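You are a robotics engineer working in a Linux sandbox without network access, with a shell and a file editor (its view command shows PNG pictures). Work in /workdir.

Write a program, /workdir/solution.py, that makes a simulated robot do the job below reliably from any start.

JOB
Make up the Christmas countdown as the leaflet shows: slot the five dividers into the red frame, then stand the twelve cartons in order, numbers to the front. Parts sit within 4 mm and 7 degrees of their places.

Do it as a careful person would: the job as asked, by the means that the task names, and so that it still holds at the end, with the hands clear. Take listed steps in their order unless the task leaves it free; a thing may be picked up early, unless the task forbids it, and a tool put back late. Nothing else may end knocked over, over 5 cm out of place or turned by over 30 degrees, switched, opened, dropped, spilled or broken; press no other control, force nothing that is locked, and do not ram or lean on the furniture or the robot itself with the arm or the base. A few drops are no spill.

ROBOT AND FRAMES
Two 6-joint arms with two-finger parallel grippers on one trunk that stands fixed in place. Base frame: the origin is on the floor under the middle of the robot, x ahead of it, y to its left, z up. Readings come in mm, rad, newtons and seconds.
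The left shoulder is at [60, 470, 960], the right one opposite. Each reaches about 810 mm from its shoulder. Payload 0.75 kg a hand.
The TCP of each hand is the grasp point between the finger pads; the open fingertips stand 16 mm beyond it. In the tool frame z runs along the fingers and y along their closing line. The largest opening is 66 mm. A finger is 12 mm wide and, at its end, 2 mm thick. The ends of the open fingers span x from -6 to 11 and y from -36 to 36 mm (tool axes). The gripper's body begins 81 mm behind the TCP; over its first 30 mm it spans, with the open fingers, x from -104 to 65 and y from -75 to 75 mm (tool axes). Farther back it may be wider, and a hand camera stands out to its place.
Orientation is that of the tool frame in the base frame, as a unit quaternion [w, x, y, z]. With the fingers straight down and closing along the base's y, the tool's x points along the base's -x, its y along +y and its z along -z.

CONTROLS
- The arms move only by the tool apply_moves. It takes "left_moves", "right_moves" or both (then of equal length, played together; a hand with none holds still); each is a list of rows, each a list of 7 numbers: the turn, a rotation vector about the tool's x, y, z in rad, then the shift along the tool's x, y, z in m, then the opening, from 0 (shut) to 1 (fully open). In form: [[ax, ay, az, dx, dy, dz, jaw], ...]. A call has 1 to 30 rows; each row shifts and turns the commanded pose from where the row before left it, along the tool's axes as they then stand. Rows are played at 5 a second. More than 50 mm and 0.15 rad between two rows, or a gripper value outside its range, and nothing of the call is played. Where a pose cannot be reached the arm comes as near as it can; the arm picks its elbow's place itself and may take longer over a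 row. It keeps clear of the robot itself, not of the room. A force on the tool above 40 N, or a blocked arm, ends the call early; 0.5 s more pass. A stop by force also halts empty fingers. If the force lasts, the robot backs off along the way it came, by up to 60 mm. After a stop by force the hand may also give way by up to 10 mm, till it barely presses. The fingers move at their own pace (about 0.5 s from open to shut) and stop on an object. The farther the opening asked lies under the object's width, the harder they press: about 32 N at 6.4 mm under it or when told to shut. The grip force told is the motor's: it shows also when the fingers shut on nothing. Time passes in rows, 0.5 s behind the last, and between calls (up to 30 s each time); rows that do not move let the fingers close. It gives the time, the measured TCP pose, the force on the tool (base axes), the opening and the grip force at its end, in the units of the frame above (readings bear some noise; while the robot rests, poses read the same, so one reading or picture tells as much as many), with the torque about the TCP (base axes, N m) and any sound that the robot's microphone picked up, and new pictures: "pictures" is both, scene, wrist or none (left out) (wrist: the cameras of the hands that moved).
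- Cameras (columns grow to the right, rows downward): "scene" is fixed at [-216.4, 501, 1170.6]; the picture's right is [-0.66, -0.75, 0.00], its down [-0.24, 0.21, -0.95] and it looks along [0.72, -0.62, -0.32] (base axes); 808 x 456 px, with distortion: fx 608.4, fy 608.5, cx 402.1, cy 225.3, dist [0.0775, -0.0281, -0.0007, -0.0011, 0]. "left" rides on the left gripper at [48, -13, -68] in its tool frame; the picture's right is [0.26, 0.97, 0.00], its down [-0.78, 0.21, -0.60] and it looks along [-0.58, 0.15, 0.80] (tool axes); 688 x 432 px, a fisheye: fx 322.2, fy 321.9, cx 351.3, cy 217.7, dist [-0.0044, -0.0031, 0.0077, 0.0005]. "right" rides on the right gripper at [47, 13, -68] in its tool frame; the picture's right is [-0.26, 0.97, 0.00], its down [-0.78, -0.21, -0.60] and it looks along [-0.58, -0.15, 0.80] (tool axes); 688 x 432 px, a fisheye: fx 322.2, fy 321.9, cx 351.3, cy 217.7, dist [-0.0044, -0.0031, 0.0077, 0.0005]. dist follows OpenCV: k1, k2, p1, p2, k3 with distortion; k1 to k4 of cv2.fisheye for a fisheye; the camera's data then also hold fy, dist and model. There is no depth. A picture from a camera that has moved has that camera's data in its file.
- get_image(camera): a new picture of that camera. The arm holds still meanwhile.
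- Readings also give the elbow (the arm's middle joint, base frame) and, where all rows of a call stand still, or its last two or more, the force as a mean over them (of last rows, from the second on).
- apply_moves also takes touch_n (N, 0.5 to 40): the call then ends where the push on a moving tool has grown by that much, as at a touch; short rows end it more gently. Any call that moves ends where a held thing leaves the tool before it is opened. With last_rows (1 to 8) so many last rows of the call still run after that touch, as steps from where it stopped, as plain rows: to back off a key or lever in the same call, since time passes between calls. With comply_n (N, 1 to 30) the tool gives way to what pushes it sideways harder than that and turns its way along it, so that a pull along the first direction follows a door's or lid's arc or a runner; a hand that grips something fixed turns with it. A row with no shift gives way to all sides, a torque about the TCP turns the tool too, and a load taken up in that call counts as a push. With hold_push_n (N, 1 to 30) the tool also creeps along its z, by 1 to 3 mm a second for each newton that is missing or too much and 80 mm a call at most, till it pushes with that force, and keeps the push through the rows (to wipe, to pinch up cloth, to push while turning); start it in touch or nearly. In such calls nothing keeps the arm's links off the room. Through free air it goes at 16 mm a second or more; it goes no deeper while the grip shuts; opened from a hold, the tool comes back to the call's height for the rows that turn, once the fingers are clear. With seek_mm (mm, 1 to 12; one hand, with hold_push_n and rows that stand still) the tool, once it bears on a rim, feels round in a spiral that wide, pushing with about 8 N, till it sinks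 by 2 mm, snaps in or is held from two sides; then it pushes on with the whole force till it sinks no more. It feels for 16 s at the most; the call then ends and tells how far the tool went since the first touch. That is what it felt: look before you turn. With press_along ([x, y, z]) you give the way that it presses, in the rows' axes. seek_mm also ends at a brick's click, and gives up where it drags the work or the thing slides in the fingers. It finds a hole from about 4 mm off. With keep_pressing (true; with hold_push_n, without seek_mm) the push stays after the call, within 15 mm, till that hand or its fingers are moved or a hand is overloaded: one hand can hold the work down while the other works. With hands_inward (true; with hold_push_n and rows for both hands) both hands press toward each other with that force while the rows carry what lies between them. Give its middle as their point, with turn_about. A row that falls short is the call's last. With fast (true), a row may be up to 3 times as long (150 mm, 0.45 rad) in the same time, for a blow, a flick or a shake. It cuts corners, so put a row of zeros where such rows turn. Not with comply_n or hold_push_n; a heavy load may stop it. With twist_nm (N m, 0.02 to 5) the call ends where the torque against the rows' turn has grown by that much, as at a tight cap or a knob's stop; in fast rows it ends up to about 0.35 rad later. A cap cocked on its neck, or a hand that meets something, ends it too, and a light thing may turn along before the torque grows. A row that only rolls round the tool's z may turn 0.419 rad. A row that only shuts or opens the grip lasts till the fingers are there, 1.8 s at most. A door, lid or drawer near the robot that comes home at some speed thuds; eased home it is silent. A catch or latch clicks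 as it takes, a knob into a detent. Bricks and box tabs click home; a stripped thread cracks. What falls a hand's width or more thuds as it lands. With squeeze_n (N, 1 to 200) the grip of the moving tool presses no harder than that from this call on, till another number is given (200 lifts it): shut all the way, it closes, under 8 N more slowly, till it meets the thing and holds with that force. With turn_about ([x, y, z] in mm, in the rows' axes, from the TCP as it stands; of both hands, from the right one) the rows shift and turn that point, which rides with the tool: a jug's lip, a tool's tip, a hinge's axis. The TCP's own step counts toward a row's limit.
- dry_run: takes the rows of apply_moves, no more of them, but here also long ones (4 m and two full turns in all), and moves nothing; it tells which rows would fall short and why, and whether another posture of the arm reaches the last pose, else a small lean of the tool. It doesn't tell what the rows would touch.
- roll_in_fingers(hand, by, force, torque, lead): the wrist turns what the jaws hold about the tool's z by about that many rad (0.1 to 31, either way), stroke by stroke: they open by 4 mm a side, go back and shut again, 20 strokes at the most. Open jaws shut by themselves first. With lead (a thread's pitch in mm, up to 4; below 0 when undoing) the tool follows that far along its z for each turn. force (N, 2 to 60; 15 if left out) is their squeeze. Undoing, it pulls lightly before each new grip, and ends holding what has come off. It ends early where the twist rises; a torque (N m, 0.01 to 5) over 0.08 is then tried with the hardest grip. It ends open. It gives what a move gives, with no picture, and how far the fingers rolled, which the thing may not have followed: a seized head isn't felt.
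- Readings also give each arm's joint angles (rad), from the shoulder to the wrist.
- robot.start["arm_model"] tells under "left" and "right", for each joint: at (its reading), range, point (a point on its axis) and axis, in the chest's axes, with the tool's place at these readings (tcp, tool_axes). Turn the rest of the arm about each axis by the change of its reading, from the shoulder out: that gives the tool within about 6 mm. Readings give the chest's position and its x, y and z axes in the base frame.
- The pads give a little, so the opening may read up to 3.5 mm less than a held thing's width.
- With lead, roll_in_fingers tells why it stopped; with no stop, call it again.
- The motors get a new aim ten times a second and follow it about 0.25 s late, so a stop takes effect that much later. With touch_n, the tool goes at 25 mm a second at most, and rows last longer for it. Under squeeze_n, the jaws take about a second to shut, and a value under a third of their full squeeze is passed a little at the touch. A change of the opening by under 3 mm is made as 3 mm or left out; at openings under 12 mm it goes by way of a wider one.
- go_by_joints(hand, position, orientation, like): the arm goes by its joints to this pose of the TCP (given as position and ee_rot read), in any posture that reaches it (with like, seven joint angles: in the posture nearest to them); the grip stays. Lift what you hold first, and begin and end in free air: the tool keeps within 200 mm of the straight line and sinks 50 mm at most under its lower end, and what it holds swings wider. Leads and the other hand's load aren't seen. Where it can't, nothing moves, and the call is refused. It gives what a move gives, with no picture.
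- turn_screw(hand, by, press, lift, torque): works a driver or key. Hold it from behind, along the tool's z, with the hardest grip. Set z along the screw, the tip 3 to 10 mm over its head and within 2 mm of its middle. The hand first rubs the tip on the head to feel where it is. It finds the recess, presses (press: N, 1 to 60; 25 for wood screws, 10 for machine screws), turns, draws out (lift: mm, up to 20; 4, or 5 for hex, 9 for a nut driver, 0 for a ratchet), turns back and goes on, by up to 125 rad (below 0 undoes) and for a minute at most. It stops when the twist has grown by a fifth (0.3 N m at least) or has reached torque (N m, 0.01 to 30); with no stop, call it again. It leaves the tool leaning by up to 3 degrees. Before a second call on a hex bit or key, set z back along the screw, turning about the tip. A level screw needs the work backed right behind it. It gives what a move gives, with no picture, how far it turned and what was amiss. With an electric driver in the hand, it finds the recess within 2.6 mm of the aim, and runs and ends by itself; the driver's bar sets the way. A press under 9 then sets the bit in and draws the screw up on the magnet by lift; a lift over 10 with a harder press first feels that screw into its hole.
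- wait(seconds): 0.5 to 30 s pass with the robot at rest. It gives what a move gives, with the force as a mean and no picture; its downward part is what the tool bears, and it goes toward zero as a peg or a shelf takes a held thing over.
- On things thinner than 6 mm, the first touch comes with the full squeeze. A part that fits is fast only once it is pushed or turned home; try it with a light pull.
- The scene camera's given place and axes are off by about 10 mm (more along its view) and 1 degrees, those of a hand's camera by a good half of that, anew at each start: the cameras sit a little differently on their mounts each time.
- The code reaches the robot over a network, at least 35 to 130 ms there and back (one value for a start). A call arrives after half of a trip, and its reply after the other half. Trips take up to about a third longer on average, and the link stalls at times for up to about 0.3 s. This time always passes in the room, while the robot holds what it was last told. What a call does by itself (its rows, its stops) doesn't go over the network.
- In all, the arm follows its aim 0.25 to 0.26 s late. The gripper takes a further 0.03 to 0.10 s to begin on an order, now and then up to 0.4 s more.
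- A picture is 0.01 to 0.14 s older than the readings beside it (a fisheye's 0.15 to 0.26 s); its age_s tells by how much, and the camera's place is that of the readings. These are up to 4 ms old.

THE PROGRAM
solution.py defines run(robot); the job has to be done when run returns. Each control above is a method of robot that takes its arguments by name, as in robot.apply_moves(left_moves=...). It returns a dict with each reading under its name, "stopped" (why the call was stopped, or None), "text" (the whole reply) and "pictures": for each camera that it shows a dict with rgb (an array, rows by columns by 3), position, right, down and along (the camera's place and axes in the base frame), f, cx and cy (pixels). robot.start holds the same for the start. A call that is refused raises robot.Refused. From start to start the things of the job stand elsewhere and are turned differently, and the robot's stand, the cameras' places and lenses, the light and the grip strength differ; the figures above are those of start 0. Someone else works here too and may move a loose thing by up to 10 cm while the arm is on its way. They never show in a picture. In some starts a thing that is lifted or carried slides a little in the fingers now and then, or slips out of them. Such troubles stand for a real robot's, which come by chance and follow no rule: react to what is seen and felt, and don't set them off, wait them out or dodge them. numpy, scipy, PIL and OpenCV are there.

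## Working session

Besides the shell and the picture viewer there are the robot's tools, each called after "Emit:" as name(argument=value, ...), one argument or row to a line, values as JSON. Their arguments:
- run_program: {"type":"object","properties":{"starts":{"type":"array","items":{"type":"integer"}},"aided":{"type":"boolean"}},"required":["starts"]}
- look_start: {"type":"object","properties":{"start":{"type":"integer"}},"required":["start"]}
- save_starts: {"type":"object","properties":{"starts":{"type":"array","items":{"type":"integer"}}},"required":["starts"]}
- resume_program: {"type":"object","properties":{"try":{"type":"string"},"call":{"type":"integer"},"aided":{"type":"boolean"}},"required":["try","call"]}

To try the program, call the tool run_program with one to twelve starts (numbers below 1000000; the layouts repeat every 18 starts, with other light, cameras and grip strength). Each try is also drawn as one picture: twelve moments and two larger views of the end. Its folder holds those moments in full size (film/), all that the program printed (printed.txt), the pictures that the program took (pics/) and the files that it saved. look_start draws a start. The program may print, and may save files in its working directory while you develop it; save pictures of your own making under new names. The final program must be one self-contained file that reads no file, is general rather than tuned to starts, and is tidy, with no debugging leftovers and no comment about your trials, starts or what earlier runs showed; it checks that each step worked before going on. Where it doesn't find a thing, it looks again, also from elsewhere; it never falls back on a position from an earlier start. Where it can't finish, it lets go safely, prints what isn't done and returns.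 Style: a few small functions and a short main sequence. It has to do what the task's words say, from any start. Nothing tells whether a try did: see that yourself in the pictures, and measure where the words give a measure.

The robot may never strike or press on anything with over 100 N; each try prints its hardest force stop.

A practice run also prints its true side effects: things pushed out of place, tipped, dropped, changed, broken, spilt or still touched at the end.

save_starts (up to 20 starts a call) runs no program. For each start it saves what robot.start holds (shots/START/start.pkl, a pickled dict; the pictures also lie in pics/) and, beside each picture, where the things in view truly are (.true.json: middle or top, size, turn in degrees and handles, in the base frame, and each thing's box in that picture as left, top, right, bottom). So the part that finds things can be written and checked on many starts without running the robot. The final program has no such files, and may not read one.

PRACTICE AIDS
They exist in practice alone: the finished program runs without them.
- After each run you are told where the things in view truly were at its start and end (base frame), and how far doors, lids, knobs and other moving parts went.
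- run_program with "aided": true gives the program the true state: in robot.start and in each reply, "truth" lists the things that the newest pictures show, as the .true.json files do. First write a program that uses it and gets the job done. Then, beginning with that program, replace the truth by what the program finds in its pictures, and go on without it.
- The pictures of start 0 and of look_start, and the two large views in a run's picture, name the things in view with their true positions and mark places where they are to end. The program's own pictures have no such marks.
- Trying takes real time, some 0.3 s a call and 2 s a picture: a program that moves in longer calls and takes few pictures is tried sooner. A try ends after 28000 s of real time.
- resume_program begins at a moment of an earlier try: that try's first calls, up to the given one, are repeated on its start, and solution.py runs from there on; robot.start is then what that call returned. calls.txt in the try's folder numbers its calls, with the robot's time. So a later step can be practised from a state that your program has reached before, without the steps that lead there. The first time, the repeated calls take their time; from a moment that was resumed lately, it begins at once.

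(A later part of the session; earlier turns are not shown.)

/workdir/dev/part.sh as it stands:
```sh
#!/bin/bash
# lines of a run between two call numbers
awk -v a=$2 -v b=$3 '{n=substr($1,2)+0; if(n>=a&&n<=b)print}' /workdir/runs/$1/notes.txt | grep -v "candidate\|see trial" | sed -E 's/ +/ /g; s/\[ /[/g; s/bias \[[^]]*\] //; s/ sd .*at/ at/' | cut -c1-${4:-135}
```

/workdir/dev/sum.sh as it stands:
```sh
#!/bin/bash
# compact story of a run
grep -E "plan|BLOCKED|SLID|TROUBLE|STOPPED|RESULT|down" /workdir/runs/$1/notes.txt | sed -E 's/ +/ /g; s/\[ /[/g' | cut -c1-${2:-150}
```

Emit:
run_program(
  starts=[411,400,500,501,502,503,504,505],
)

```text
start 411: the program ran to its end; ended at 1078 s after 646 calls; force stops 0; side effects: none; picture: runs/026_start411/film.png
truly, at the start (base frame, mm): long divider middle [383.0, -70.0, 759.0], turned -90.0 degrees; long divider middle [328.0, -70.0, 759.0], turned -90.0 degrees; short divider middle [393.0, 155.0, 759.0], turned -90.0 degrees; short divider middle [333.0, 155.0, 759.0], turned -90.0 degrees; short divider middle [373.0, -295.0, 759.0], turned -90.0 degrees; red favor carton middle [573.0, -370.0, 775.0], turned -85.0 degrees; cream favor carton middle [488.0, 80.0, 775.0], turned -98.0 degrees; green favor carton middle [488.0, -295.0, 775.0], turned -78.0 degrees; pink favor carton middle [573.0, 155.0, 775.0], turned -94.0 degrees; teal favor carton middle [573.0, -220.0, 775.0], turned -81.0 degrees; gold favor carton middle [488.0, 230.0, 775.0], turned -104.0 degrees; white favor carton middle [583.0, 97.0, 775.0], turned -42.0 degrees; blue favor carton middle [488.0, -370.0, 775.0], turned -98.0 degrees; orange favor carton middle [488.0, 155.0, 775.0], turned -78.0 degrees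; purple favor carton middle [488.0, -220.0, 775.0], turned -94.0 degrees; brown favor carton middle [581.0, 242.0, 775.0], turned -49.0 degrees
truly, at the end (base frame, mm): long divider middle [534.0, -70.0, 762.0], turned -90.0 degrees; long divider middle [492.0, -70.0, 762.0], turned 90.0 degrees; short divider middle [513.0, -70.0, 762.0], turned 180.0 degrees; short divider middle [513.0, -28.0, 762.0], turned -180.0 degrees; short divider middle [513.0, -112.0, 762.0], turned 0.0 degrees; red favor carton middle [554.0, -7.0, 778.0], turned -90.0 degrees; cream favor carton middle [554.0, -48.0, 778.0], turned -90.0 degrees; green favor carton middle [554.0, -90.0, 778.0], turned 90.0 degrees; pink favor carton middle [554.0, -134.0, 778.0], turned -90.0 degrees; teal favor carton middle [513.0, -6.0, 778.0], turned -90.0 degrees; gold favor carton middle [511.0, -48.0, 778.0], turned 90.0 degrees; white favor carton middle [511.0, -92.0, 778.0], turned -90.0 degrees; blue favor carton middle [512.0, -132.0, 778.0], turned 90.0 degrees; orange favor carton middle [469.0, -5.0, 778.0], turned -90.0 degrees; purple favor carton middle [471.0, -49.0, 778.0], turned 90.0 degrees; brown favor carton middle [472.0, -90.0, 778.0], turned 90.0 degrees
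real 1372 cpu 56 calls 646 sim 1078.4

start 400: the program ran to its end; ended at 1150 s after 693 calls; force stops 0; side effects: none; picture: runs/026_start400/film.png
truly, at the start (base frame, mm): long divider middle [433.0, 80.0, 759.0], turned -90.0 degrees; long divider middle [378.0, 80.0, 759.0], turned -90.0 degrees; short divider middle [443.0, 305.0, 759.0], turned -90.0 degrees; short divider middle [383.0, 305.0, 759.0], turned -90.0 degrees; short divider middle [423.0, -145.0, 759.0], turned -90.0 degrees; red favor carton middle [623.0, -220.0, 775.0], turned -85.0 degrees; cream favor carton middle [538.0, 230.0, 775.0], turned -98.0 degrees; green favor carton middle [538.0, -145.0, 775.0], turned -78.0 degrees; pink favor carton middle [623.0, 305.0, 775.0], turned -94.0 degrees; teal favor carton middle [610.0, -65.0, 775.0], turned 112.0 degrees; gold favor carton middle [548.0, 374.0, 775.0], turned 0.0 degrees; white favor carton middle [623.0, 230.0, 775.0], turned -85.0 degrees; blue favor carton middle [538.0, -220.0, 775.0], turned -98.0 degrees; orange favor carton middle [538.0, 305.0, 775.0], turned -78.0 degrees; purple favor carton middle [538.0, -70.0, 775.0], turned -94.0 degrees; brown favor carton middle [623.0, 380.0, 775.0], turned -81.0 degrees
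truly, at the end (base frame, mm): long divider middle [583.0, 80.0, 762.0], turned -90.0 degrees; long divider middle [542.0, 81.0, 762.0], turned -90.0 degrees; short divider middle [562.0, 80.0, 762.0], turned 0.0 degrees; short divider middle [563.0, 122.0, 762.0], turned 0.0 degrees; short divider middle [562.0, 38.0, 762.0], turned 0.0 degrees; red favor carton middle [604.0, 142.0, 778.0], turned -89.0 degrees; cream favor carton middle [603.0, 100.0, 778.0], turned -90.0 degrees; green favor carton middle [603.0, 58.0, 778.0], turned -90.0 degrees; pink favor carton middle [603.0, 17.0, 778.0], turned -90.0 degrees; teal favor carton middle [562.0, 143.0, 778.0], turned 90.0 degrees; gold favor carton middle [562.0, 100.0, 778.0], turned -90.0 degrees; white favor carton middle [561.0, 60.0, 778.0], turned -90.0 degrees; blue favor carton middle [562.0, 18.0, 778.0], turned -90.0 degrees; orange favor carton middle [519.0, 144.0, 778.0], turned -90.0 degrees; purple favor carton middle [521.0, 101.0, 778.0], turned -90.0 degrees; brown favor carton middle [522.0, 59.0, 778.0], turned -90.0 degrees
Starting over: carton 3 (green) is not where it was
real 1459 cpu 63 calls 693 sim 1150.3

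start 500: the program ran to its end; ended at 1213 s after 724 calls; force stops 0; side effects: none; picture: runs/026_start500/film.png
truly, at the start (base frame, mm): long divider middle [433.0, 30.0, 759.0], turned -90.0 degrees; long divider middle [378.0, 30.0, 759.0], turned -90.0 degrees; short divider middle [443.0, 255.0, 759.0], turned -90.0 degrees; short divider middle [383.0, 255.0, 759.0], turned -90.0 degrees; short divider middle [423.0, -195.0, 759.0], turned -90.0 degrees; red favor carton middle [623.0, -270.0, 775.0], turned -85.0 degrees; cream favor carton middle [538.0, 180.0, 775.0], turned -98.0 degrees; green favor carton middle [538.0, -195.0, 775.0], turned -78.0 degrees; pink favor carton middle [623.0, 255.0, 775.0], turned -94.0 degrees; teal favor carton middle [623.0, -120.0, 775.0], turned -81.0 degrees; gold favor carton middle [538.0, 330.0, 775.0], turned -104.0 degrees; white favor carton middle [623.0, 180.0, 775.0], turned -85.0 degrees; blue favor carton middle [538.0, -270.0, 775.0], turned -98.0 degrees; orange favor carton middle [546.0, 241.0, 775.0], turned -121.0 degrees; purple favor carton middle [538.0, -120.0, 775.0], turned -94.0 degrees; brown favor carton middle [623.0, 330.0, 775.0], turned -81.0 degrees
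truly, at the end (base frame, mm): long divider middle [584.0, 31.0, 762.0], turned 90.0 degrees; long divider middle [542.0, 31.0, 762.0], turned -90.0 degrees; short divider middle [563.0, 73.0, 762.0], turned 0.0 degrees; short divider middle [563.0, 30.0, 762.0], turned 0.0 degrees; short divider middle [563.0, -12.0, 762.0], turned 0.0 degrees; red favor carton middle [604.0, 92.0, 778.0], turned -90.0 degrees; cream favor carton middle [604.0, 51.0, 778.0], turned -89.0 degrees; green favor carton middle [604.0, 8.0, 778.0], turned -90.0 degrees; pink favor carton middle [606.0, -34.0, 778.0], turned -90.0 degrees; teal favor carton middle [562.0, 93.0, 778.0], turned -90.0 degrees; gold favor carton middle [563.0, 51.0, 778.0], turned -90.0 degrees; white favor carton middle [564.0, 8.0, 778.0], turned -89.0 degrees; blue favor carton middle [562.0, -33.0, 778.0], turned -90.0 degrees; orange favor carton middle [521.0, 94.0, 778.0], turned 90.0 degrees; purple favor carton middle [521.0, 50.0, 778.0], turned -91.0 degrees; brown favor carton middle [522.0, 8.0, 778.0], turned -90.0 degrees
Starting over: no way is seen to move long divider 1
Starting over: carton 5 (teal) is not where it was
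real 1490 cpu 75 calls 724 sim 1213.0

start 501: the program ran to its end; ended at 1148 s after 679 calls; force stops 0; side effects: none; picture: runs/026_start501/film.png
truly, at the start (base frame, mm): long divider middle [383.0, -70.0, 759.0], turned -90.0 degrees; long divider middle [328.0, -70.0, 759.0], turned -90.0 degrees; short divider middle [393.0, 155.0, 759.0], turned -90.0 degrees; short divider middle [333.0, 155.0, 759.0], turned -90.0 degrees; short divider middle [373.0, -295.0, 759.0], turned -90.0 degrees; red favor carton middle [573.0, -370.0, 775.0], turned -85.0 degrees; cream favor carton middle [488.0, 80.0, 775.0], turned -98.0 degrees; green favor carton middle [488.0, -295.0, 775.0], turned -78.0 degrees; pink favor carton middle [573.0, 155.0, 775.0], turned -94.0 degrees; teal favor carton middle [573.0, -220.0, 775.0], turned -81.0 degrees; gold favor carton middle [488.0, 230.0, 775.0], turned -104.0 degrees; white favor carton middle [583.0, 97.0, 775.0], turned -42.0 degrees; blue favor carton middle [488.0, -370.0, 775.0], turned -98.0 degrees; orange favor carton middle [488.0, 155.0, 775.0], turned -78.0 degrees; purple favor carton middle [488.0, -220.0, 775.0], turned -94.0 degrees; brown favor carton middle [581.0, 242.0, 775.0], turned -49.0 degrees
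truly, at the end (base frame, mm): long divider middle [534.0, -69.0, 762.0], turned -89.0 degrees; long divider middle [492.0, -70.0, 762.0], turned 91.0 degrees; short divider middle [512.0, -28.0, 762.0], turned -179.0 degrees; short divider middle [513.0, -69.0, 762.0], turned -179.0 degrees; short divider middle [513.0, -111.0, 762.0], turned 1.0 degrees; red favor carton middle [553.0, -6.0, 778.0], turned 90.0 degrees; cream favor carton middle [555.0, -48.0, 778.0], turned -90.0 degrees; green favor carton middle [554.0, -90.0, 778.0], turned 91.0 degrees; pink favor carton middle [555.0, -132.0, 778.0], turned -89.0 degrees; teal favor carton middle [514.0, -5.0, 778.0], turned -89.0 degrees; gold favor carton middle [512.0, -49.0, 778.0], turned 91.0 degrees; white favor carton middle [512.0, -90.0, 778.0], turned -90.0 degrees; blue favor carton middle [513.0, -133.0, 778.0], turned 91.0 degrees; orange favor carton middle [471.0, -6.0, 778.0], turned -89.0 degrees; purple favor carton middle [470.0, -50.0, 778.0], turned 91.0 degrees; brown favor carton middle [471.0, -91.0, 778.0], turned -89.0 degrees
Starting over: carton 4 (pink) is not where it was
real 1442 cpu 59 calls 679 sim 1147.6

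start 502: the program ran to its end; ended at 1003 s after 604 calls; force stops 0; side effects: none; picture: runs/026_start502/film.png
truly, at the start (base frame, mm): long divider middle [383.0, 30.0, 759.0], turned -90.0 degrees; long divider middle [328.0, 30.0, 759.0], turned -90.0 degrees; short divider middle [393.0, 255.0, 759.0], turned -90.0 degrees; short divider middle [333.0, 255.0, 759.0], turned -90.0 degrees; short divider middle [373.0, -195.0, 759.0], turned -90.0 degrees; red favor carton middle [573.0, -270.0, 775.0], turned -85.0 degrees; cream favor carton middle [488.0, 180.0, 775.0], turned -98.0 degrees; green favor carton middle [488.0, -195.0, 775.0], turned -78.0 degrees; pink favor carton middle [573.0, 255.0, 775.0], turned -94.0 degrees; teal favor carton middle [573.0, -120.0, 775.0], turned -81.0 degrees; gold favor carton middle [504.0, 337.0, 775.0], turned 67.0 degrees; white favor carton middle [573.0, 180.0, 775.0], turned -85.0 degrees; blue favor carton middle [487.0, -283.0, 775.0], turned 175.0 degrees; orange favor carton middle [488.0, 255.0, 775.0], turned -78.0 degrees; purple favor carton middle [488.0, -120.0, 775.0], turned -94.0 degrees; brown favor carton middle [573.0, 330.0, 775.0], turned -81.0 degrees
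truly, at the end (base frame, mm): long divider middle [535.0, 30.0, 762.0], turned -90.0 degrees; long divider middle [492.0, 30.0, 762.0], turned -90.0 degrees; short divider middle [514.0, 72.0, 762.0], turned 0.0 degrees; short divider middle [514.0, 30.0, 762.0], turned 0.0 degrees; short divider middle [514.0, -12.0, 762.0], turned 0.0 degrees; red favor carton middle [555.0, 94.0, 778.0], turned -90.0 degrees; cream favor carton middle [556.0, 51.0, 778.0], turned -90.0 degrees; green favor carton middle [556.0, 8.0, 778.0], turned -90.0 degrees; pink favor carton middle [555.0, -35.0, 778.0], turned -90.0 degrees; teal favor carton middle [513.0, 91.0, 778.0], turned -90.0 degrees; gold favor carton middle [513.0, 52.0, 778.0], turned 90.0 degrees; white favor carton middle [512.0, 10.0, 778.0], turned -90.0 degrees; blue favor carton middle [515.0, -32.0, 778.0], turned 90.0 degrees; orange favor carton middle [470.0, 94.0, 778.0], turned -90.0 degrees; purple favor carton middle [471.0, 51.0, 778.0], turned -90.0 degrees; brown favor carton middle [471.0, 7.0, 778.0], turned -90.0 degrees
real 1282 cpu 52 calls 604 sim 1002.9

start 503: the program ran to its end; ended at 1052 s after 658 calls; force stops 0; side effects: none; picture: runs/026_start503/film.png
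truly, at the start (base frame, mm): long divider middle [433.0, 30.0, 759.0], turned -90.0 degrees; long divider middle [378.0, 30.0, 759.0], turned -90.0 degrees; short divider middle [443.0, 255.0, 759.0], turned -90.0 degrees; short divider middle [383.0, 255.0, 759.0], turned -90.0 degrees; short divider middle [423.0, -195.0, 759.0], turned -90.0 degrees; red favor carton middle [623.0, -270.0, 775.0], turned -85.0 degrees; cream favor carton middle [518.0, 167.0, 775.0], turned -172.0 degrees; green favor carton middle [538.0, -195.0, 775.0], turned -78.0 degrees; pink favor carton middle [623.0, 255.0, 775.0], turned -94.0 degrees; teal favor carton middle [610.0, -113.0, 775.0], turned 64.0 degrees; gold favor carton middle [538.0, 330.0, 775.0], turned -104.0 degrees; white favor carton middle [623.0, 180.0, 775.0], turned -85.0 degrees; blue favor carton middle [538.0, -270.0, 775.0], turned -98.0 degrees; orange favor carton middle [538.0, 255.0, 775.0], turned -78.0 degrees; purple favor carton middle [538.0, -120.0, 775.0], turned -94.0 degrees; brown favor carton middle [623.0, 330.0, 775.0], turned -81.0 degrees
truly, at the end (base frame, mm): long divider middle [584.0, 29.0, 762.0], turned -90.0 degrees; long divider middle [542.0, 30.0, 762.0], turned -90.0 degrees; short divider middle [563.0, 29.0, 762.0], turned 0.0 degrees; short divider middle [563.0, 71.0, 762.0], turned 0.0 degrees; short divider middle [563.0, -13.0, 762.0], turned 0.0 degrees; red favor carton middle [604.0, 93.0, 778.0], turned -90.0 degrees; cream favor carton middle [605.0, 51.0, 778.0], turned 89.0 degrees; green favor carton middle [605.0, 9.0, 778.0], turned -90.0 degrees; pink favor carton middle [605.0, -32.0, 778.0], turned -90.0 degrees; teal favor carton middle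 [562.0, 94.0, 778.0], turned 90.0 degrees; gold favor carton middle [562.0, 52.0, 778.0], turned -90.0 degrees; white favor carton middle [562.0, 10.0, 778.0], turned -90.0 degrees; blue favor carton middle [562.0, -33.0, 778.0], turned -91.0 degrees; orange favor carton middle [521.0, 93.0, 778.0], turned -90.0 degrees; purple favor carton middle [522.0, 49.0, 778.0], turned -91.0 degrees; brown favor carton middle [520.0, 10.0, 778.0], turned -90.0 degrees
real 1343 cpu 52 calls 658 sim 1051.7

start 504: the program ran to its end; ended at 1833 s after 1180 calls; force stops 2, the hardest at 40 N; side effects: none; picture: runs/026_start504/film.png
truly, at the start (base frame, mm): long divider middle [433.0, -20.0, 759.0], turned -90.0 degrees; long divider middle [378.0, -20.0, 759.0], turned -90.0 degrees; short divider middle [443.0, 205.0, 759.0], turned -90.0 degrees; short divider middle [383.0, 205.0, 759.0], turned -90.0 degrees; short divider middle [423.0, -245.0, 759.0], turned -90.0 degrees; red favor carton middle [634.0, -331.0, 775.0], turned 142.0 degrees; cream favor carton middle [549.0, 128.0, 775.0], turned -71.0 degrees; green favor carton middle [538.0, -245.0, 775.0], turned -78.0 degrees; pink favor carton middle [623.0, 205.0, 775.0], turned -94.0 degrees; teal favor carton middle [623.0, -170.0, 775.0], turned -81.0 degrees; gold favor carton middle [538.0, 280.0, 775.0], turned -104.0 degrees; white favor carton middle [623.0, 130.0, 775.0], turned -85.0 degrees; blue favor carton middle [538.0, -320.0, 775.0], turned -98.0 degrees; orange favor carton middle [538.0, 205.0, 775.0], turned -78.0 degrees; purple favor carton middle [538.0, -170.0, 775.0], turned -94.0 degrees; brown favor carton middle [641.0, 266.0, 775.0], turned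 25.0 degrees
truly, at the end (base frame, mm): long divider middle [545.0, -28.0, 762.0], turned 90.0 degrees; long divider middle [503.0, -27.0, 762.0], turned -90.0 degrees; short divider middle [524.0, 15.0, 762.0], turned 0.0 degrees; short divider middle [524.0, -28.0, 762.0], turned 0.0 degrees; short divider middle [524.0, -70.0, 762.0], turned 0.0 degrees; red favor carton middle [567.0, 35.0, 778.0], turned -90.0 degrees; cream favor carton middle [565.0, -8.0, 778.0], turned -90.0 degrees; green favor carton middle [567.0, -48.0, 778.0], turned -90.0 degrees; pink favor carton middle [565.0, -91.0, 778.0], turned -90.0 degrees; teal favor carton middle [523.0, 35.0, 778.0], turned -90.0 degrees; gold favor carton middle [523.0, -5.0, 778.0], turned -90.0 degrees; white favor carton middle [526.0, -43.0, 796.0], turned -152.0 degrees; blue favor carton middle [537.0, -328.0, 775.0], turned -97.0 degrees; orange favor carton middle [528.0, 197.0, 775.0], turned -77.0 degrees; purple favor carton middle [534.0, -178.0, 775.0], turned -93.0 degrees; brown favor carton middle [630.0, 260.0, 775.0], turned 26.0 degrees
Starting over: no way is seen to move long divider 1
Starting over: stopped in row 4 (right hand): the force on the tool passed its limit at 40 N (the readings are from after the stop); the commanded pose is now the measured one
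Starting over: short divider 1 does not go in
Starting over: carton 7 (white) does not go in
Starting over: carton 7 (white) is not seen where it was put
Starting over: carton 7 (white) is not seen
Starting over: carton 7 (white) is not seen
Starting over: carton 7 (white) is not seen
Starting over: carton 7 (white) is not seen
Starting over: carton 7 (white) is not seen
Giving up, as the step 'install' does not succeed. Not in place: carton 7 (white), carton 8 (blue), carton 9 (orange), carton 10 (purple), carton 11 (brown), carton 12 (grey)
real 2432 cpu 101 calls 1180 sim 1832.5

start 505: the program ran to its end; ended at 1117 s after 656 calls; force stops 0; side effects: none; picture: runs/026_start505/film.png
truly, at the start (base frame, mm): long divider middle [383.0, -20.0, 759.0], turned -90.0 degrees; long divider middle [328.0, -20.0, 759.0], turned -90.0 degrees; short divider middle [393.0, 205.0, 759.0], turned -90.0 degrees; short divider middle [333.0, 205.0, 759.0], turned -90.0 degrees; short divider middle [373.0, -245.0, 759.0], turned -90.0 degrees; red favor carton middle [573.0, -320.0, 775.0], turned -85.0 degrees; cream favor carton middle [488.0, 130.0, 775.0], turned -98.0 degrees; green favor carton middle [488.0, -245.0, 775.0], turned -78.0 degrees; pink favor carton middle [573.0, 205.0, 775.0], turned -94.0 degrees; teal favor carton middle [573.0, -170.0, 775.0], turned -81.0 degrees; gold favor carton middle [504.0, 274.0, 775.0], turned 137.0 degrees; white favor carton middle [573.0, 130.0, 775.0], turned -85.0 degrees; blue favor carton middle [488.0, -320.0, 775.0], turned -98.0 degrees; orange favor carton middle [488.0, 205.0, 775.0], turned -78.0 degrees; purple favor carton middle [488.0, -170.0, 775.0], turned -94.0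 degrees; brown favor carton middle [587.0, 265.0, 775.0], turned 86.0 degrees
truly, at the end (base frame, mm): long divider middle [533.0, -20.0, 762.0], turned -90.0 degrees; long divider middle [491.0, -20.0, 762.0], turned -90.0 degrees; short divider middle [512.0, 22.0, 762.0], turned 0.0 degrees; short divider middle [512.0, -20.0, 762.0], turned 0.0 degrees; short divider middle [512.0, -63.0, 762.0], turned 0.0 degrees; red favor carton middle [553.0, 43.0, 778.0], turned 90.0 degrees; cream favor carton middle [555.0, 1.0, 778.0], turned -90.0 degrees; green favor carton middle [554.0, -42.0, 778.0], turned 90.0 degrees; pink favor carton middle [553.0, -84.0, 778.0], turned -90.0 degrees; teal favor carton middle [511.0, 43.0, 778.0], turned -90.0 degrees; gold favor carton middle [511.0, 2.0, 778.0], turned 90.0 degrees; white favor carton middle [511.0, -41.0, 778.0], turned -90.0 degrees; blue favor carton middle [513.0, -83.0, 778.0], turned 91.0 degrees; orange favor carton middle [469.0, 44.0, 778.0], turned -90.0 degrees; purple favor carton middle [471.0, 1.0, 778.0], turned -90.0 degrees; brown favor carton middle [469.0, -40.0, 778.0], turned 90.0 degrees
Starting over: carton 2 (cream) is not where it was
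real 1412 cpu 61 calls 656 sim 1116.9
```

```bash
cd /workdir/dev; for s in 411 400 500 501 502 503 504 505; do echo $s $(grep -c BLOCKED ../runs/026_start$s/notes.txt) $(grep -c SLID ../runs/026_start$s/notes.txt); done; bash sum.sh 026_start500 150 | head -12; echo; bash sum.sh 026_start504 150 | head -110
```

```text
411 0 0
400 0 4
500 0 3
501 1 2
502 0 1
503 0 1
504 24 22
505 1 1
[67 138] plan slide -42 left 21 2
[83 175] RESULT slide [-3.06 -2.15 -0.57 -0.39] [0. -44.57 -1.8 ]
[83 175] plan long divider 1 left lean 25 along 21 cost 1167 (1163 + 4) direct 1167 to [21. 0. 3.] twist 0
[83 175] TROUBLE no way is seen to move long divider 1
[121 239] plan long divider 1 left lean 15 along 21 cost 217 (191 + 25) direct 217 to [21. 0. 3.] twist 180
[133 282] SLID
[146 297] down dip 4.4 end 8.4 foot 9.0 [0.74 -0.93 5.99] [-3.1 -3.77 -0.15]
[152 306] RESULT long divider 1 True 0.51 0.51 [-0.3 -0.2 0.3] [-0. 0.1 -0. ] frame [0.1 -45.1 -1.6]
[152 306] plan long divider 2 left lean 25 along 21 cost 4 (2 + 2) direct 4 to [-21. 0. 3.] twist 0
[177 340] down dip 0.0 end 4.0 foot 3.7 [0.03 0.67 0.65] [0.19 0.33 -0.18]
[183 349] RESULT long divider 2 True 0.57 0.57 [0.1 0.5 0.1] [0. 0.2 -0.1] frame [0. -45.6 -0.9]
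[183 349] plan short divider 1 left lean 15 along 0 cost 0 (0 + 0) direct 0 to [0. 42. 3.] twist 0

[66 138] plan slide -42 right 21 2
[83 184] RESULT slide [-2.89 2.21 -1.67 0.03] [0.03 -44.71 2.32]
[83 184] plan long divider 1 right lean 25 along 21 cost 1170 (1159 + 11) direct 1170 to [21. 0. 3.] twist 180
[83 184] TROUBLE no way is seen to move long divider 1
[121 250] plan long divider 1 right lean 15 along 21 cost 288 (246 + 42) direct 288 to [21. 0. 3.] twist 0
[130 282] STOPPED stopped in row 4 (right hand): the force on the tool passed its limit at 40 N (the readings are from after the stop); the commanded 
[130 282] TROUBLE stopped in row 4 (right hand): the force on the tool passed its limit at 40 N (the readings are from after the stop); the commanded 
[131 285] STOPPED stopped in row 9 (right hand): the force on the tool passed its limit at 40 N (the readings are from after the stop); the commanded 
[134 293] SLID
[154 319] down dip 5.6 end 9.6 foot 8.4 [-1.04 -0.54 5.41] [-3.58 4.5 0.14]
[160 328] RESULT long divider 1 True 0.52 0.51 [0. 0.5 -0.1] [-0.1 0.4 -0. ] frame [0.6 -50.4 -2.1]
[160 328] plan long divider 2 right lean 25 along 21 cost 4 (2 + 2) direct 4 to [-21. 0. 3.] twist 180
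[187 365] SLID
[187 365] BLOCKED dip -0.0 end 4.0 foot 8.2 [-0.32 2.55 5.19] [4.17 -1.35 -0.04]
[206 389] down dip -0.0 end 4.0 foot 5.4 [0.02 -1.33 2.42] [-0.13 -1.22 -0.03]
[212 398] RESULT long divider 2 True 0.6 0.6 [-0.2 -0.3 -0.4] [0. 0. 0.] frame [0.3 -48.5 -1.8]
[212 398] plan short divider 1 left lean 25 along 0 cost 3 (0 + 3) direct 3 to [0. 42. 3.] twist 0
[237 439] BLOCKED dip -0.0 end 4.0 foot 15.9 [-0.37 0.39 12.89] [-0.54 0. -0.16]
[253 458] BLOCKED dip -0.0 end 4.0 foot 15.9 [-0.61 -0.09 12.89] [-0.5 0.13 0.23]
[269 478] BLOCKED dip -0.0 end 4.0 foot 15.8 [-0.32 -0.23 12.78] [-0.58 -0.16 -0.22]
[285 497] BLOCKED dip -0.0 end 4.0 foot 15.6 [-0.57 -0.6 12.64] [-0.41 0.23 0.12]
[305 520] BLOCKED dip -0.0 end 4.0 foot 15.8 [-1.22 0.09 12.78] [-0.63 0.17 -0.4 ]
[311 528] SLID
[326 544] SLID
[326 544] BLOCKED dip -0.0 end 4.0 foot 30.6 [-3.14 -2.57 27.62] [-2.93 0.53 -0.71]
[343 565] BLOCKED dip -0.0 end 4.0 foot 15.9 [-0.53 -1.08 12.88] [0.12 0.07 -0.56]
[360 585] BLOCKED dip -0.0 end 4.0 foot 16.0 [-0.66 -2.14 13.04] [-0.68 0.06 0.16]
[361 587] TROUBLE short divider 1 does not go in
[380 613] down dip -0.0 end 4.0 foot 3.8 [0.11 -0.57 0.76] [0.11 -0.01 -0.04]
[386 622] RESULT short divider 1 True 0.57 0.57 [0.1 0. -0.1] [0. -0. 0.1] frame [-0.7 -43.2 -12.1]
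[386 622] plan short divider 2 left lean 35 along 40 cost 23 (5 + 18) direct 23 to [0. 0. 3.] twist 0
[398 644] SLID
[401 649] SLID
[420 670] BLOCKED dip -0.0 end 4.0 foot 18.4 [-4.96 3.43 15.36] [-0.51 -0.18 -0.74]
[426 678] SLID
[441 694] SLID
[441 694] BLOCKED dip -0.0 end 4.0 foot 18.4 [-1.52 0.73 15.41] [-2.72 -0.23 -0.65]
[460 717] SLID
[460 717] BLOCKED dip -0.0 end 4.0 foot 14.7 [-0.53 -0.59 11.67] [-4.94 -0.15 -0.28]
[463 722] SLID
[466 726] SLID
[482 744] SLID
[482 744] BLOCKED dip 1.2 end 5.2 foot 13.5 [-1.25 2.69 10.53] [-4.52 2.16 -0.52]
[485 749] SLID
[488 752] SLID
[504 769] down dip 1.7 end 5.7 foot 10.9 [-2.65 0.96 7.85] [-2.37 2.14 -0.7 ]
[510 779] RESULT short divider 2 True 0.6 0.56 [-0.1 -0. -0.1] [0. -0.1 -0.1] frame [0.5 -31.8 -1.8]
[510 779] plan short divider 3 right lean 15 along 0 cost 2 (0 + 2) direct 2 to [0. -42. 3.] twist 0
[539 827] down dip -0.0 end 4.0 foot 3.7 [0.01 1.49 0.72] [-0.16 0.09 -0.01]
[545 837] RESULT short divider 3 True 0.56 0.57 [0. 0.2 -0.2] [0. -0.2 0. ] frame [-0. -29.1 0.1]
[545 837] plan carton 1 (red) right lean 15 along 0 cost 26 (0 + 0) direct 183 to [-120.9 -60.08 0. ] twist 0
[564 872] down dip -0.0 end 1.0 foot 1.8 [0.26 0.16 1.8 ] [-0.05 0.02 -0.15]
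[568 878] RESULT carton 1 (red) False 0.62 0.62 [-0.8 -0.5 -0.2] [-0.1 -0.2 -0.1] frame [-0. -29. 0.3]
[568 878] plan carton 1 (red) left lean 42 along 9 cost 11 (2 + 8) direct 11 to [42. 63. 3.] twist 0
[594 918] BLOCKED dip -0.0 end 6.0 foot 28.8 [3.44 -1.75 25.8 ] [-0.44 -1.71 0.34]
[611 939] down dip -0.0 end 6.0 foot 6.2 [1.08 -1.43 3.2 ] [0.2 -0.09 -0.55]
[615 944] RESULT carton 1 (red) True 0.55 0.54 [1. -0.9 0.2] [0.5 -0.1 -0.6] frame [0.6 -31.1 -0.1]
[615 944] plan carton 2 (cream) left lean 48 along 9 cost 34 (6 + 29) direct 34 to [42. 21. 3.] twist 0
[640 976] down dip 0.2 end 6.2 foot 7.3 [-1.27 -1.57 4.31] [-0.97 -0.07 0.54]
[644 981] RESULT carton 2 (cream) True 0.56 0.57 [-1.7 -1.1 0.1] [0.4 -0.2 -0.1] frame [0.6 -31.5 -0.5]
[644 981] plan carton 3 (green) right lean 42 along 0 cost 7 (2 + 5) direct 7 to [42. -21. 3.] twist 180
[667 1024] down dip -0.0 end 6.0 foot 4.4 [2.27 0.07 1.4 ] [-0.62 -0.72 0.63]
[671 1029] RESULT carton 3 (green) True 0.47 0.48 [-1.8 0.2 -0.2] [0.4 0.3 0.2] frame [0.1 -32.7 -0.3]
[671 1029] plan carton 4 (pink) left lean 35 along 0 cost 22 (4 + 1) direct 2059 to [-117.17 60.47 0. ] twist 0
[690 1064] down dip 0.0 end 1.0 foot -0.5 [-1.35 0.29 -0.45] [0.23 0.07 -0.07]
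[694 1069] RESULT carton 4 (pink) False 0.62 0.62 [-1.2 0.3 -0.8] [0.2 -0.3 -0.1] frame [0.1 -32.8 -0. ]
[694 1069] plan carton 4 (pink) right lean 35 along 0 cost 3 (1 + 2) direct 3 to [42. -63. 3.] twist 180
[720 1113] down dip -0.0 end 6.0 foot 3.7 [1.97 1.45 0.66] [0.11 -0.63 0.1 ]
[724 1118] RESULT carton 4 (pink) True 0.56 0.56 [-1.6 -0.4 -0.6] [0.3 -0.1 -0.1] frame [-0.4 -33.7 -0.1]
[724 1118] plan carton 5 (teal) right lean 42 along 9 cost 26 (20 + 6) direct 26 to [0. 63. 3.] twist 155
[735 1138] SLID
[748 1156] down dip -0.0 end 6.0 foot 3.2 [1.36 0.6 0.23] [0.45 -0.18 0.11]
[752 1161] RESULT carton 5 (teal) True 0.47 0.46 [-1.1 0.1 -0.3] [0.2 0.1 -0.7] frame [-0.5 -34.2 -0.2]
[752 1161] plan carton 6 (gold) left lean 42 along 0 cost 4 (2 + 2) direct 4 to [0. 21. 3.] twist 0
[776 1202] down dip -0.0 end 6.0 foot 6.2 [-1.92 0.41 3.19] [0.42 0.27 -0.09]
[780 1208] RESULT carton 6 (gold) True 0.52 0.53 [-1.4 -0.9 0.2] [0.4 0. -0.4] frame [-0.2 -34.7 -0.2]
[780 1208] plan carton 7 (white) left lean 48 along 0 cost 18 (6 + 12) direct 18 to [0. -21. 3.] twist 0
[790 1225] SLID
[793 1229] SLID
[808 1245] BLOCKED dip -0.0 end 6.0 foot 21.9 [-1.09 1.15 18.9 ] [-0.41 0.8 0.33]
[823 1263] SLID
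[823 1263] BLOCKED dip -0.0 end 6.0 foot 18.3 [-0.4 0.75 15.35] [-2.64 1.76 -1.39]
[829 1272] SLID
[841 1285] SLID
[841 1285] BLOCKED dip -0.0 end 6.0 foot 16.2 [-1.05 1.61 13.2 ] [-4.02 2.75 1.8 ]
[861 1309] BLOCKED dip -0.0 end 6.0 foot 22.3 [-5.73 -0.92 19.33] [-0.76 0.86 -0.77]
[879 1331] BLOCKED dip -0.0 end 6.0 foot 14.9 [0.7 4.63 11.87] [-0.4 0.94 0.39]
[895 1351] BLOCKED dip -0.0 end 6.0 foot 13.9 [1.27 5.08 10.94] [-0.4 0.39 0.42]
[912 1372] BLOCKED dip -0.0 end 6.0 foot 20.6 [-1.86 -1.75 17.58] [-1. -0.77 0.48]
[931 1396] BLOCKED dip -0.0 end 6.0 foot 11.9 [2.21 7.04 8.89] [-0.37 0.12 0.6 ]
[932 1397] TROUBLE carton 7 (white) does not go in
[950 1423] BLOCKED dip -0.0 end 6.0 foot 11.5 [-2.19 4.26 8.47] [-0.43 1.33 0.32]
[966 1443] SLID
[966 1443] BLOCKED dip -0.0 end 6.0 foot 6.0 [-2.41 12.18 2.97] [3.74 1.29 0.61]
[982 1463] SLID
[982 1463] down dip -0.0 end 6.0 foot 14.1 [-5.59 20.11 11.05] [15.62 4.3 -0.33]
[986 1468] TROUBLE carton 7 (white) is not seen where it was put
[1024 1536] TROUBLE carton 7 (white) is not seen
[1062 1608] TROUBLE carton 7 (white) is not seen
[1100 1678] TROUBLE carton 7 (white) is not seen
[1138 1750] TROUBLE carton 7 (white) is not seen
[1176 1820] TROUBLE carton 7 (white) is not seen
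```

View /workdir/runs/026_start504/film.png

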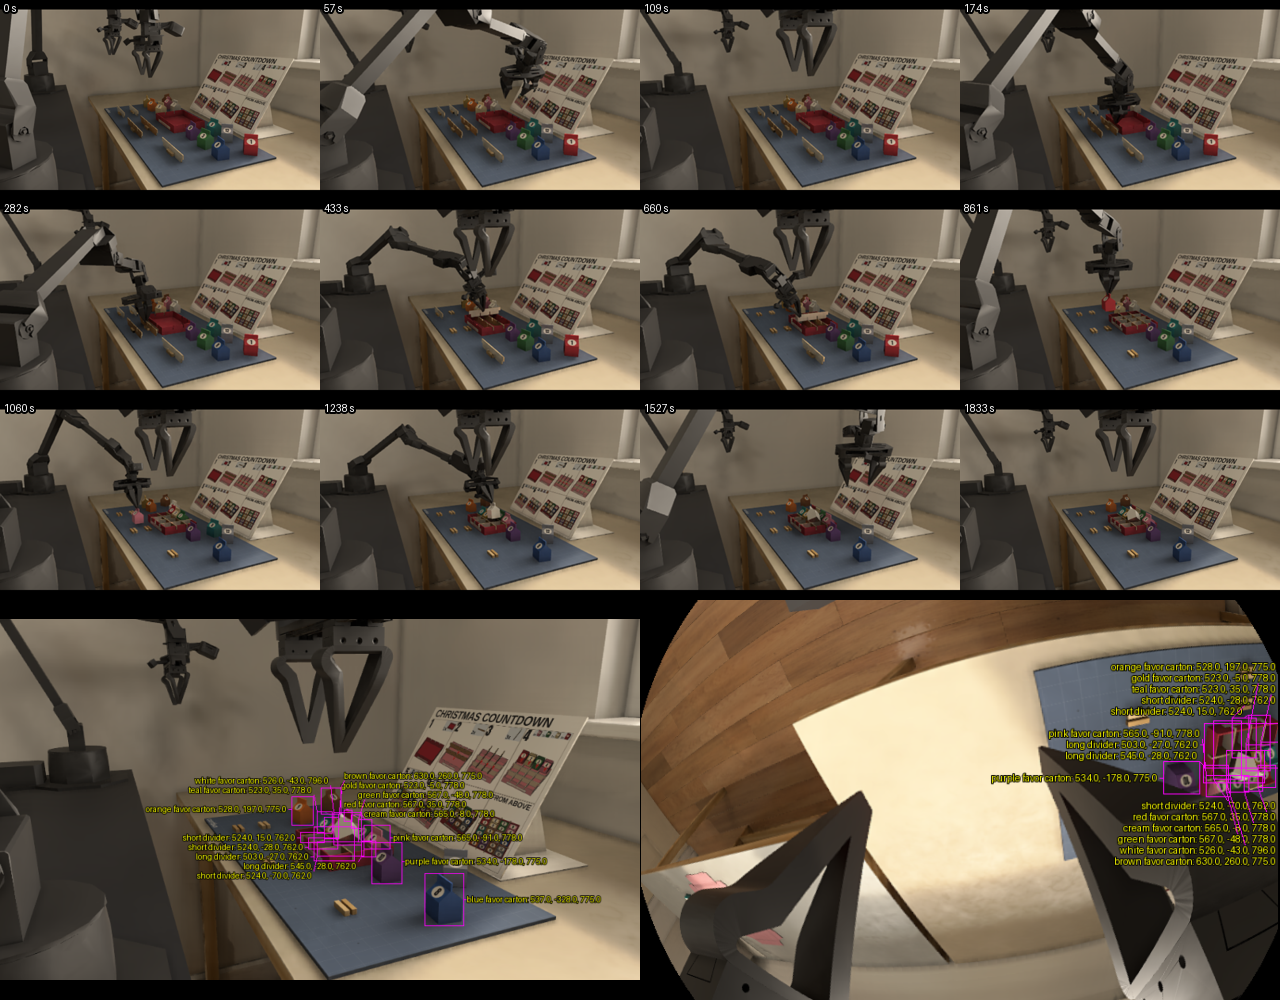

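```bash
cd /workdir/dev; grep -h "plan long divider 1\|RESULT slide.*-[34][0-9]\." ../runs/02[236]_*/notes.txt | cut -c1-130 | grep -A1 "RESULT slide" | grep -v "^--"; grep -n "fingers\|assigned long" ../runs/026_start504/notes.txt; bash part.sh 026_start504 66 84 200 | head -50;  bash part.sh 026_start504 120 140 200 | grep -v "candidate\|assigned" | head -50
```

```text
[83 171] RESULT slide [-0.98 -0.88 -0.76 -0.07] [  0.32 -41.83  -0.6 ]
[83 171] plan long divider 1 left lean 25 along 21 cost 9 (4 + 4) direct 9 to [21.  0.  3.] twist 0
[85 176] RESULT slide [-2.83 -2.32 -0.34 -0.63] [ -0.45 -44.27  -2.22]
[85 176] plan long divider 1 left lean 25 along 21 cost 61 (56 + 5) direct 61 to [21.  0.  3.] twist 0
[86 185] RESULT slide [ 0.27 -0.68 -0.7  -0.07] [ -0.44 -42.61  -0.41]
[86 185] plan long divider 1 right lean 25 along 21 cost 60 (54 + 6) direct 60 to [21.  0.  3.] twist 180
[83 176] RESULT slide [-0.72 -1.05 -0.55 -0.19] [  0.02 -41.11  -0.83]
[83 176] plan long divider 1 left lean 15 along 21 cost 6 (2 + 3) direct 6 to [21.  0.  3.] twist 0
[85 179] RESULT slide [-0.35  0.32 -1.32  0.02] [  0.14 -41.61   0.48]
[85 179] plan long divider 1 left lean 15 along 21 cost 5 (2 + 3) direct 5 to [21.  0.  3.] twist 0
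[83 177] RESULT slide [-2.61 -1.93 -1.08 -0.04] [  0.09 -43.57  -1.65]
[83 177] plan long divider 1 left lean 25 along 21 cost 51 (49 + 2) direct 51 to [21.  0.  3.] twist 0
[84 174] RESULT slide [-0.95 -0.27 -0.71 -0.04] [  0.41 -38.54  -0.26]
[84 174] plan long divider 1 left lean 25 along 21 cost 4 (2 + 2) direct 4 to [21.  0.  3.] twist 0
[83 174] RESULT slide [-2.13 -1.19 -0.59 -0.17] [ -0.   -44.62  -1.35]
[83 174] plan long divider 1 left lean -15 along -21 cost 99 (74 + 26) direct 99 to [21.  0.  3.] twist 180
[84 177] RESULT slide [-2.17 -0.86 -1.16 -0.01] [  0.48 -42.8   -0.59]
[84 177] plan long divider 1 left lean 15 along 21 cost 50 (47 + 3) direct 50 to [21.  0.  3.] twist 0
[83 175] RESULT slide [-3.06 -2.15 -0.57 -0.39] [  0.   -44.57  -1.8 ]
[83 175] plan long divider 1 left lean 25 along 21 cost 1167 (1163 + 4) direct 1167 to [21.  0.  3.] twist 0
[83 172] RESULT slide [-2.77 -2.03 -0.29 -0.51] [ -0.28 -44.    -1.59]
[83 172] plan long divider 1 left lean 25 along 21 cost 54 (48 + 6) direct 54 to [21.  0.  3.] twist 0
[83 184] RESULT slide [-2.89  2.21 -1.67  0.03] [  0.03 -44.71   2.32]
[83 184] plan long divider 1 right lean 25 along 21 cost 1170 (1159 + 11) direct 1170 to [21.  0.  3.] twist 180
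1:[0 0] fingers left 1 0.81 [ 0.06  0.17 -0.25] [-4.23 -0.97  1.79]
2:[0 0] fingers right 1 0.76 [ 0.5  -0.49  1.02] [-7.82 -5.24  1.13]
11:[18 38] fingers left 7 0.73 [ 0.08  0.16 -0.22] [-4.19 -0.95  1.65]
19:[33 77] fingers right 7 0.73 [ 0.26 -0.81 -0.41] [-9.6  -8.12  6.13]
79:[66 138] assigned long divider 1 (array([434.1, -24.6, 744.5]), -0.5) 22747.96
80:[66 138] assigned long divider 2 (array([378.9, -24.8, 744.1]), -0.3) 26913.88
164:[121 250] assigned long divider 1 (array([433.7, -25.3, 744.4]), -0.5) 22806.33
165:[121 250] assigned long divider 2 (array([378.5, -25.2, 743.9]), -0.4) 26984.7
[66 138] frame left 1 0.67 [0.03 -0.01 -0.02] [-0.11 0.05 -0.23] at [0. 0. 0.]
[66 138] assigned carton 1 (red) (array([632.2, -338. , 742.9]), 51.7) 0.08
[66 138] assigned carton 2 (cream) (array([551. , 122.8, 745.3]), 18.7) 0.02
[66 138] assigned carton 3 (green) (array([536.6, -251. , 743. ]), 11.8) 0.06
[66 138] assigned carton 4 (pink) (array([625.8, 199.3, 745.8]), -4.4) 0.03
[66 138] assigned carton 5 (teal) (array([622.6, -176.4, 743.5]), 8.7) 0.1
[66 138] assigned carton 6 (gold) (array([541.2, 275.2, 746.3]), -14.5) 0.08
[66 138] assigned carton 7 (white) (array([625.7, 123.6, 745.4]), 4.2) 0.02
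[66 138] assigned carton 8 (blue) (array([535.3, -325.9, 742.3]), -7.9) 0.04
[66 138] assigned carton 9 (orange) (array([540.7, 199.9, 745.6]), 11.5) 0.05
[66 138] assigned carton 10 (purple) (array([537.2, -175.3, 743.5]), -4.4) 0.06
[66 138] assigned carton 11 (brown) (array([644. , 260.8, 746.5]), -65.0) 0.09
[66 138] assigned carton 12 (grey) (array([627.6, -238.1, 743.3]), 52.0) 0.04
[66 138] assigned long divider 1 (array([434.1, -24.6, 744.5]), -0.5) 22747.96
[66 138] assigned long divider 2 (array([378.9, -24.8, 744.1]), -0.3) 26913.88
[66 138] assigned short divider 1 (array([444.8, 200.7, 745.7]), -0.3) 48397.25
[66 138] assigned short divider 2 (array([384.4, 201.1, 745.6]), -0.3) 83839.27
[66 138] assigned short divider 3 (array([421.6, -249.8, 742.8]), -0.4) 53226.09
[66 138] plan slide -42 right 21 2
[69 162] frame right 1 0.78 [0.05 -0.03 -0.03] [-0.1 0.72 -0.27] at [0. 0. 0.]
[71 165] ease 34.1 [-1.6 -1.1 -3.7 -0.1] fz 2.3 elbow 1.02
[72 166] ease 28.1 [0. 0.5 -0.7 0.1] fz 2.4 elbow 1.01
[73 167] ease 22.1 [0.5 0.8 1.5 0.3] fz 4.0 elbow 1.02
[76 173] ease 0.0 [1.3 -1.9 -1.7 -0.3] fz -5.7 elbow 1.25
[77 174] ease 0.0 [-2.9 2.2 -1.7 0. ] fz -4.9 elbow 1.26
[81 180] frame right 1 0.82 [0.07 0.05 -0.02] [-0.03 -0.04 -0.31] at [0.03 -44.89 2.21]
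[83 184] frame right 1 0.66 [-0.02 -0.1 0.02] [0.52 0.01 -0.03] at [-0.03 -44.77 2.42]
[83 184] RESULT slide [-2.89 2.21 -1.67 0.03] [0.03 -44.71 2.32]
[83 184] plan long divider 1 right lean 25 along 21 cost 1170 (1159 + 11) direct 1170 to [21. 0. 3.] twist 180
[83 184] TROUBLE no way is seen to move long divider 1
[121 250] frame left 1 0.71 [0.01 0.02 -0.03] [0.09 0.18 -0.35] at [0.08 -44.74 2.32]
[121 250] plan long divider 1 right lean 15 along 21 cost 288 (246 + 42) direct 288 to [21. 0. 3.] twist 0
[124 274] frame right 1 0.77 [-0.14 -0.01 -0.06] [0.35 -0.11 0.19] at [0.08 -44.73 2.3 ]
[124 274] see long divider 1 0.62 [0.12 0.2 0.05] [0.11 -0.27 -0.23]
[126 277] ease 30.4 [-0.5 0.3 1.1 0.2] fz 3.3 elbow 0.56
[127 278] ease 24.4 [-0.2 0.7 -0.8 0.2] fz 2.0 elbow 0.54
[128 280] ease 18.4 [-0.7 0.5 -2.1 0.4] fz 1.1 elbow 0.57
[129 281] pinched 2.0 lean 4.4 along 21.4 height 16.2 lateral -1.0
[130 282] STOPPED stopped in row 4 (right hand): the force on the tool passed its limit at 40 N (the readings are from after the stop); the commanded pose is now the measured one ["right joints allow 
[130 282] TROUBLE stopped in row 4 (right hand): the force on the tool passed its limit at 40 N (the readings are from after the stop); the commanded pose is now the measured one
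[131 285] STOPPED stopped in row 9 (right hand): the force on the tool passed its limit at 40 N (the readings are from after the stop); the commanded pose is now the measured one ["right joints allow 
[134 293] in hand 0.42 [0.3 -0.4 0.4 0.1 -0.6 0.2] 0.48 [2.8 -0.2 -0.2 -0. -0.2 -0.2] shift 5.3
[134 293] SLID
[134 293] frame right 1 0.12 [0.05 0.02 -0.01] [0.04 -0.14 -0.22] at [0.07 -44.75 2.32]
[134 293] frame right 9 0.72 [-0.26 -0.93 0.61] [3.85 4.38 10.2 ] at [0.07 -44.75 2.32]
[136 298] in hand 0.52 [-0.1 0.1 0.1 0. 0.1 -0.1] 0.52 [-0.5 0. 0.2 -0. -0. -0.2] shift 0.8
[136 298] frame right 1 0.56 [-0.06 -0.26 0.08] [-1.88 1.54 2.39] at [0.61 -48.03 -0.49]
[138 302] ease 45.6 [0.6 0.8 4.3 -0.2] fz -0.3 elbow 0.51
[139 303] in hand 0.52 [-0.1 0.1 0.1 -0. 0.1 -0.1] 0.52 [-0.4 0.1 0.2 -0. 0. -0.2] shift 0.7
[139 303] frame right 1 0.69 [0.06 0.05 -0. ] [-0.45 0.32 -0.23] at [0.73 -49.43 -1.58]
[140 304] ease 41.6 [1.8 1. 4.7 -0.4] fz 3.0 elbow 0.53
```

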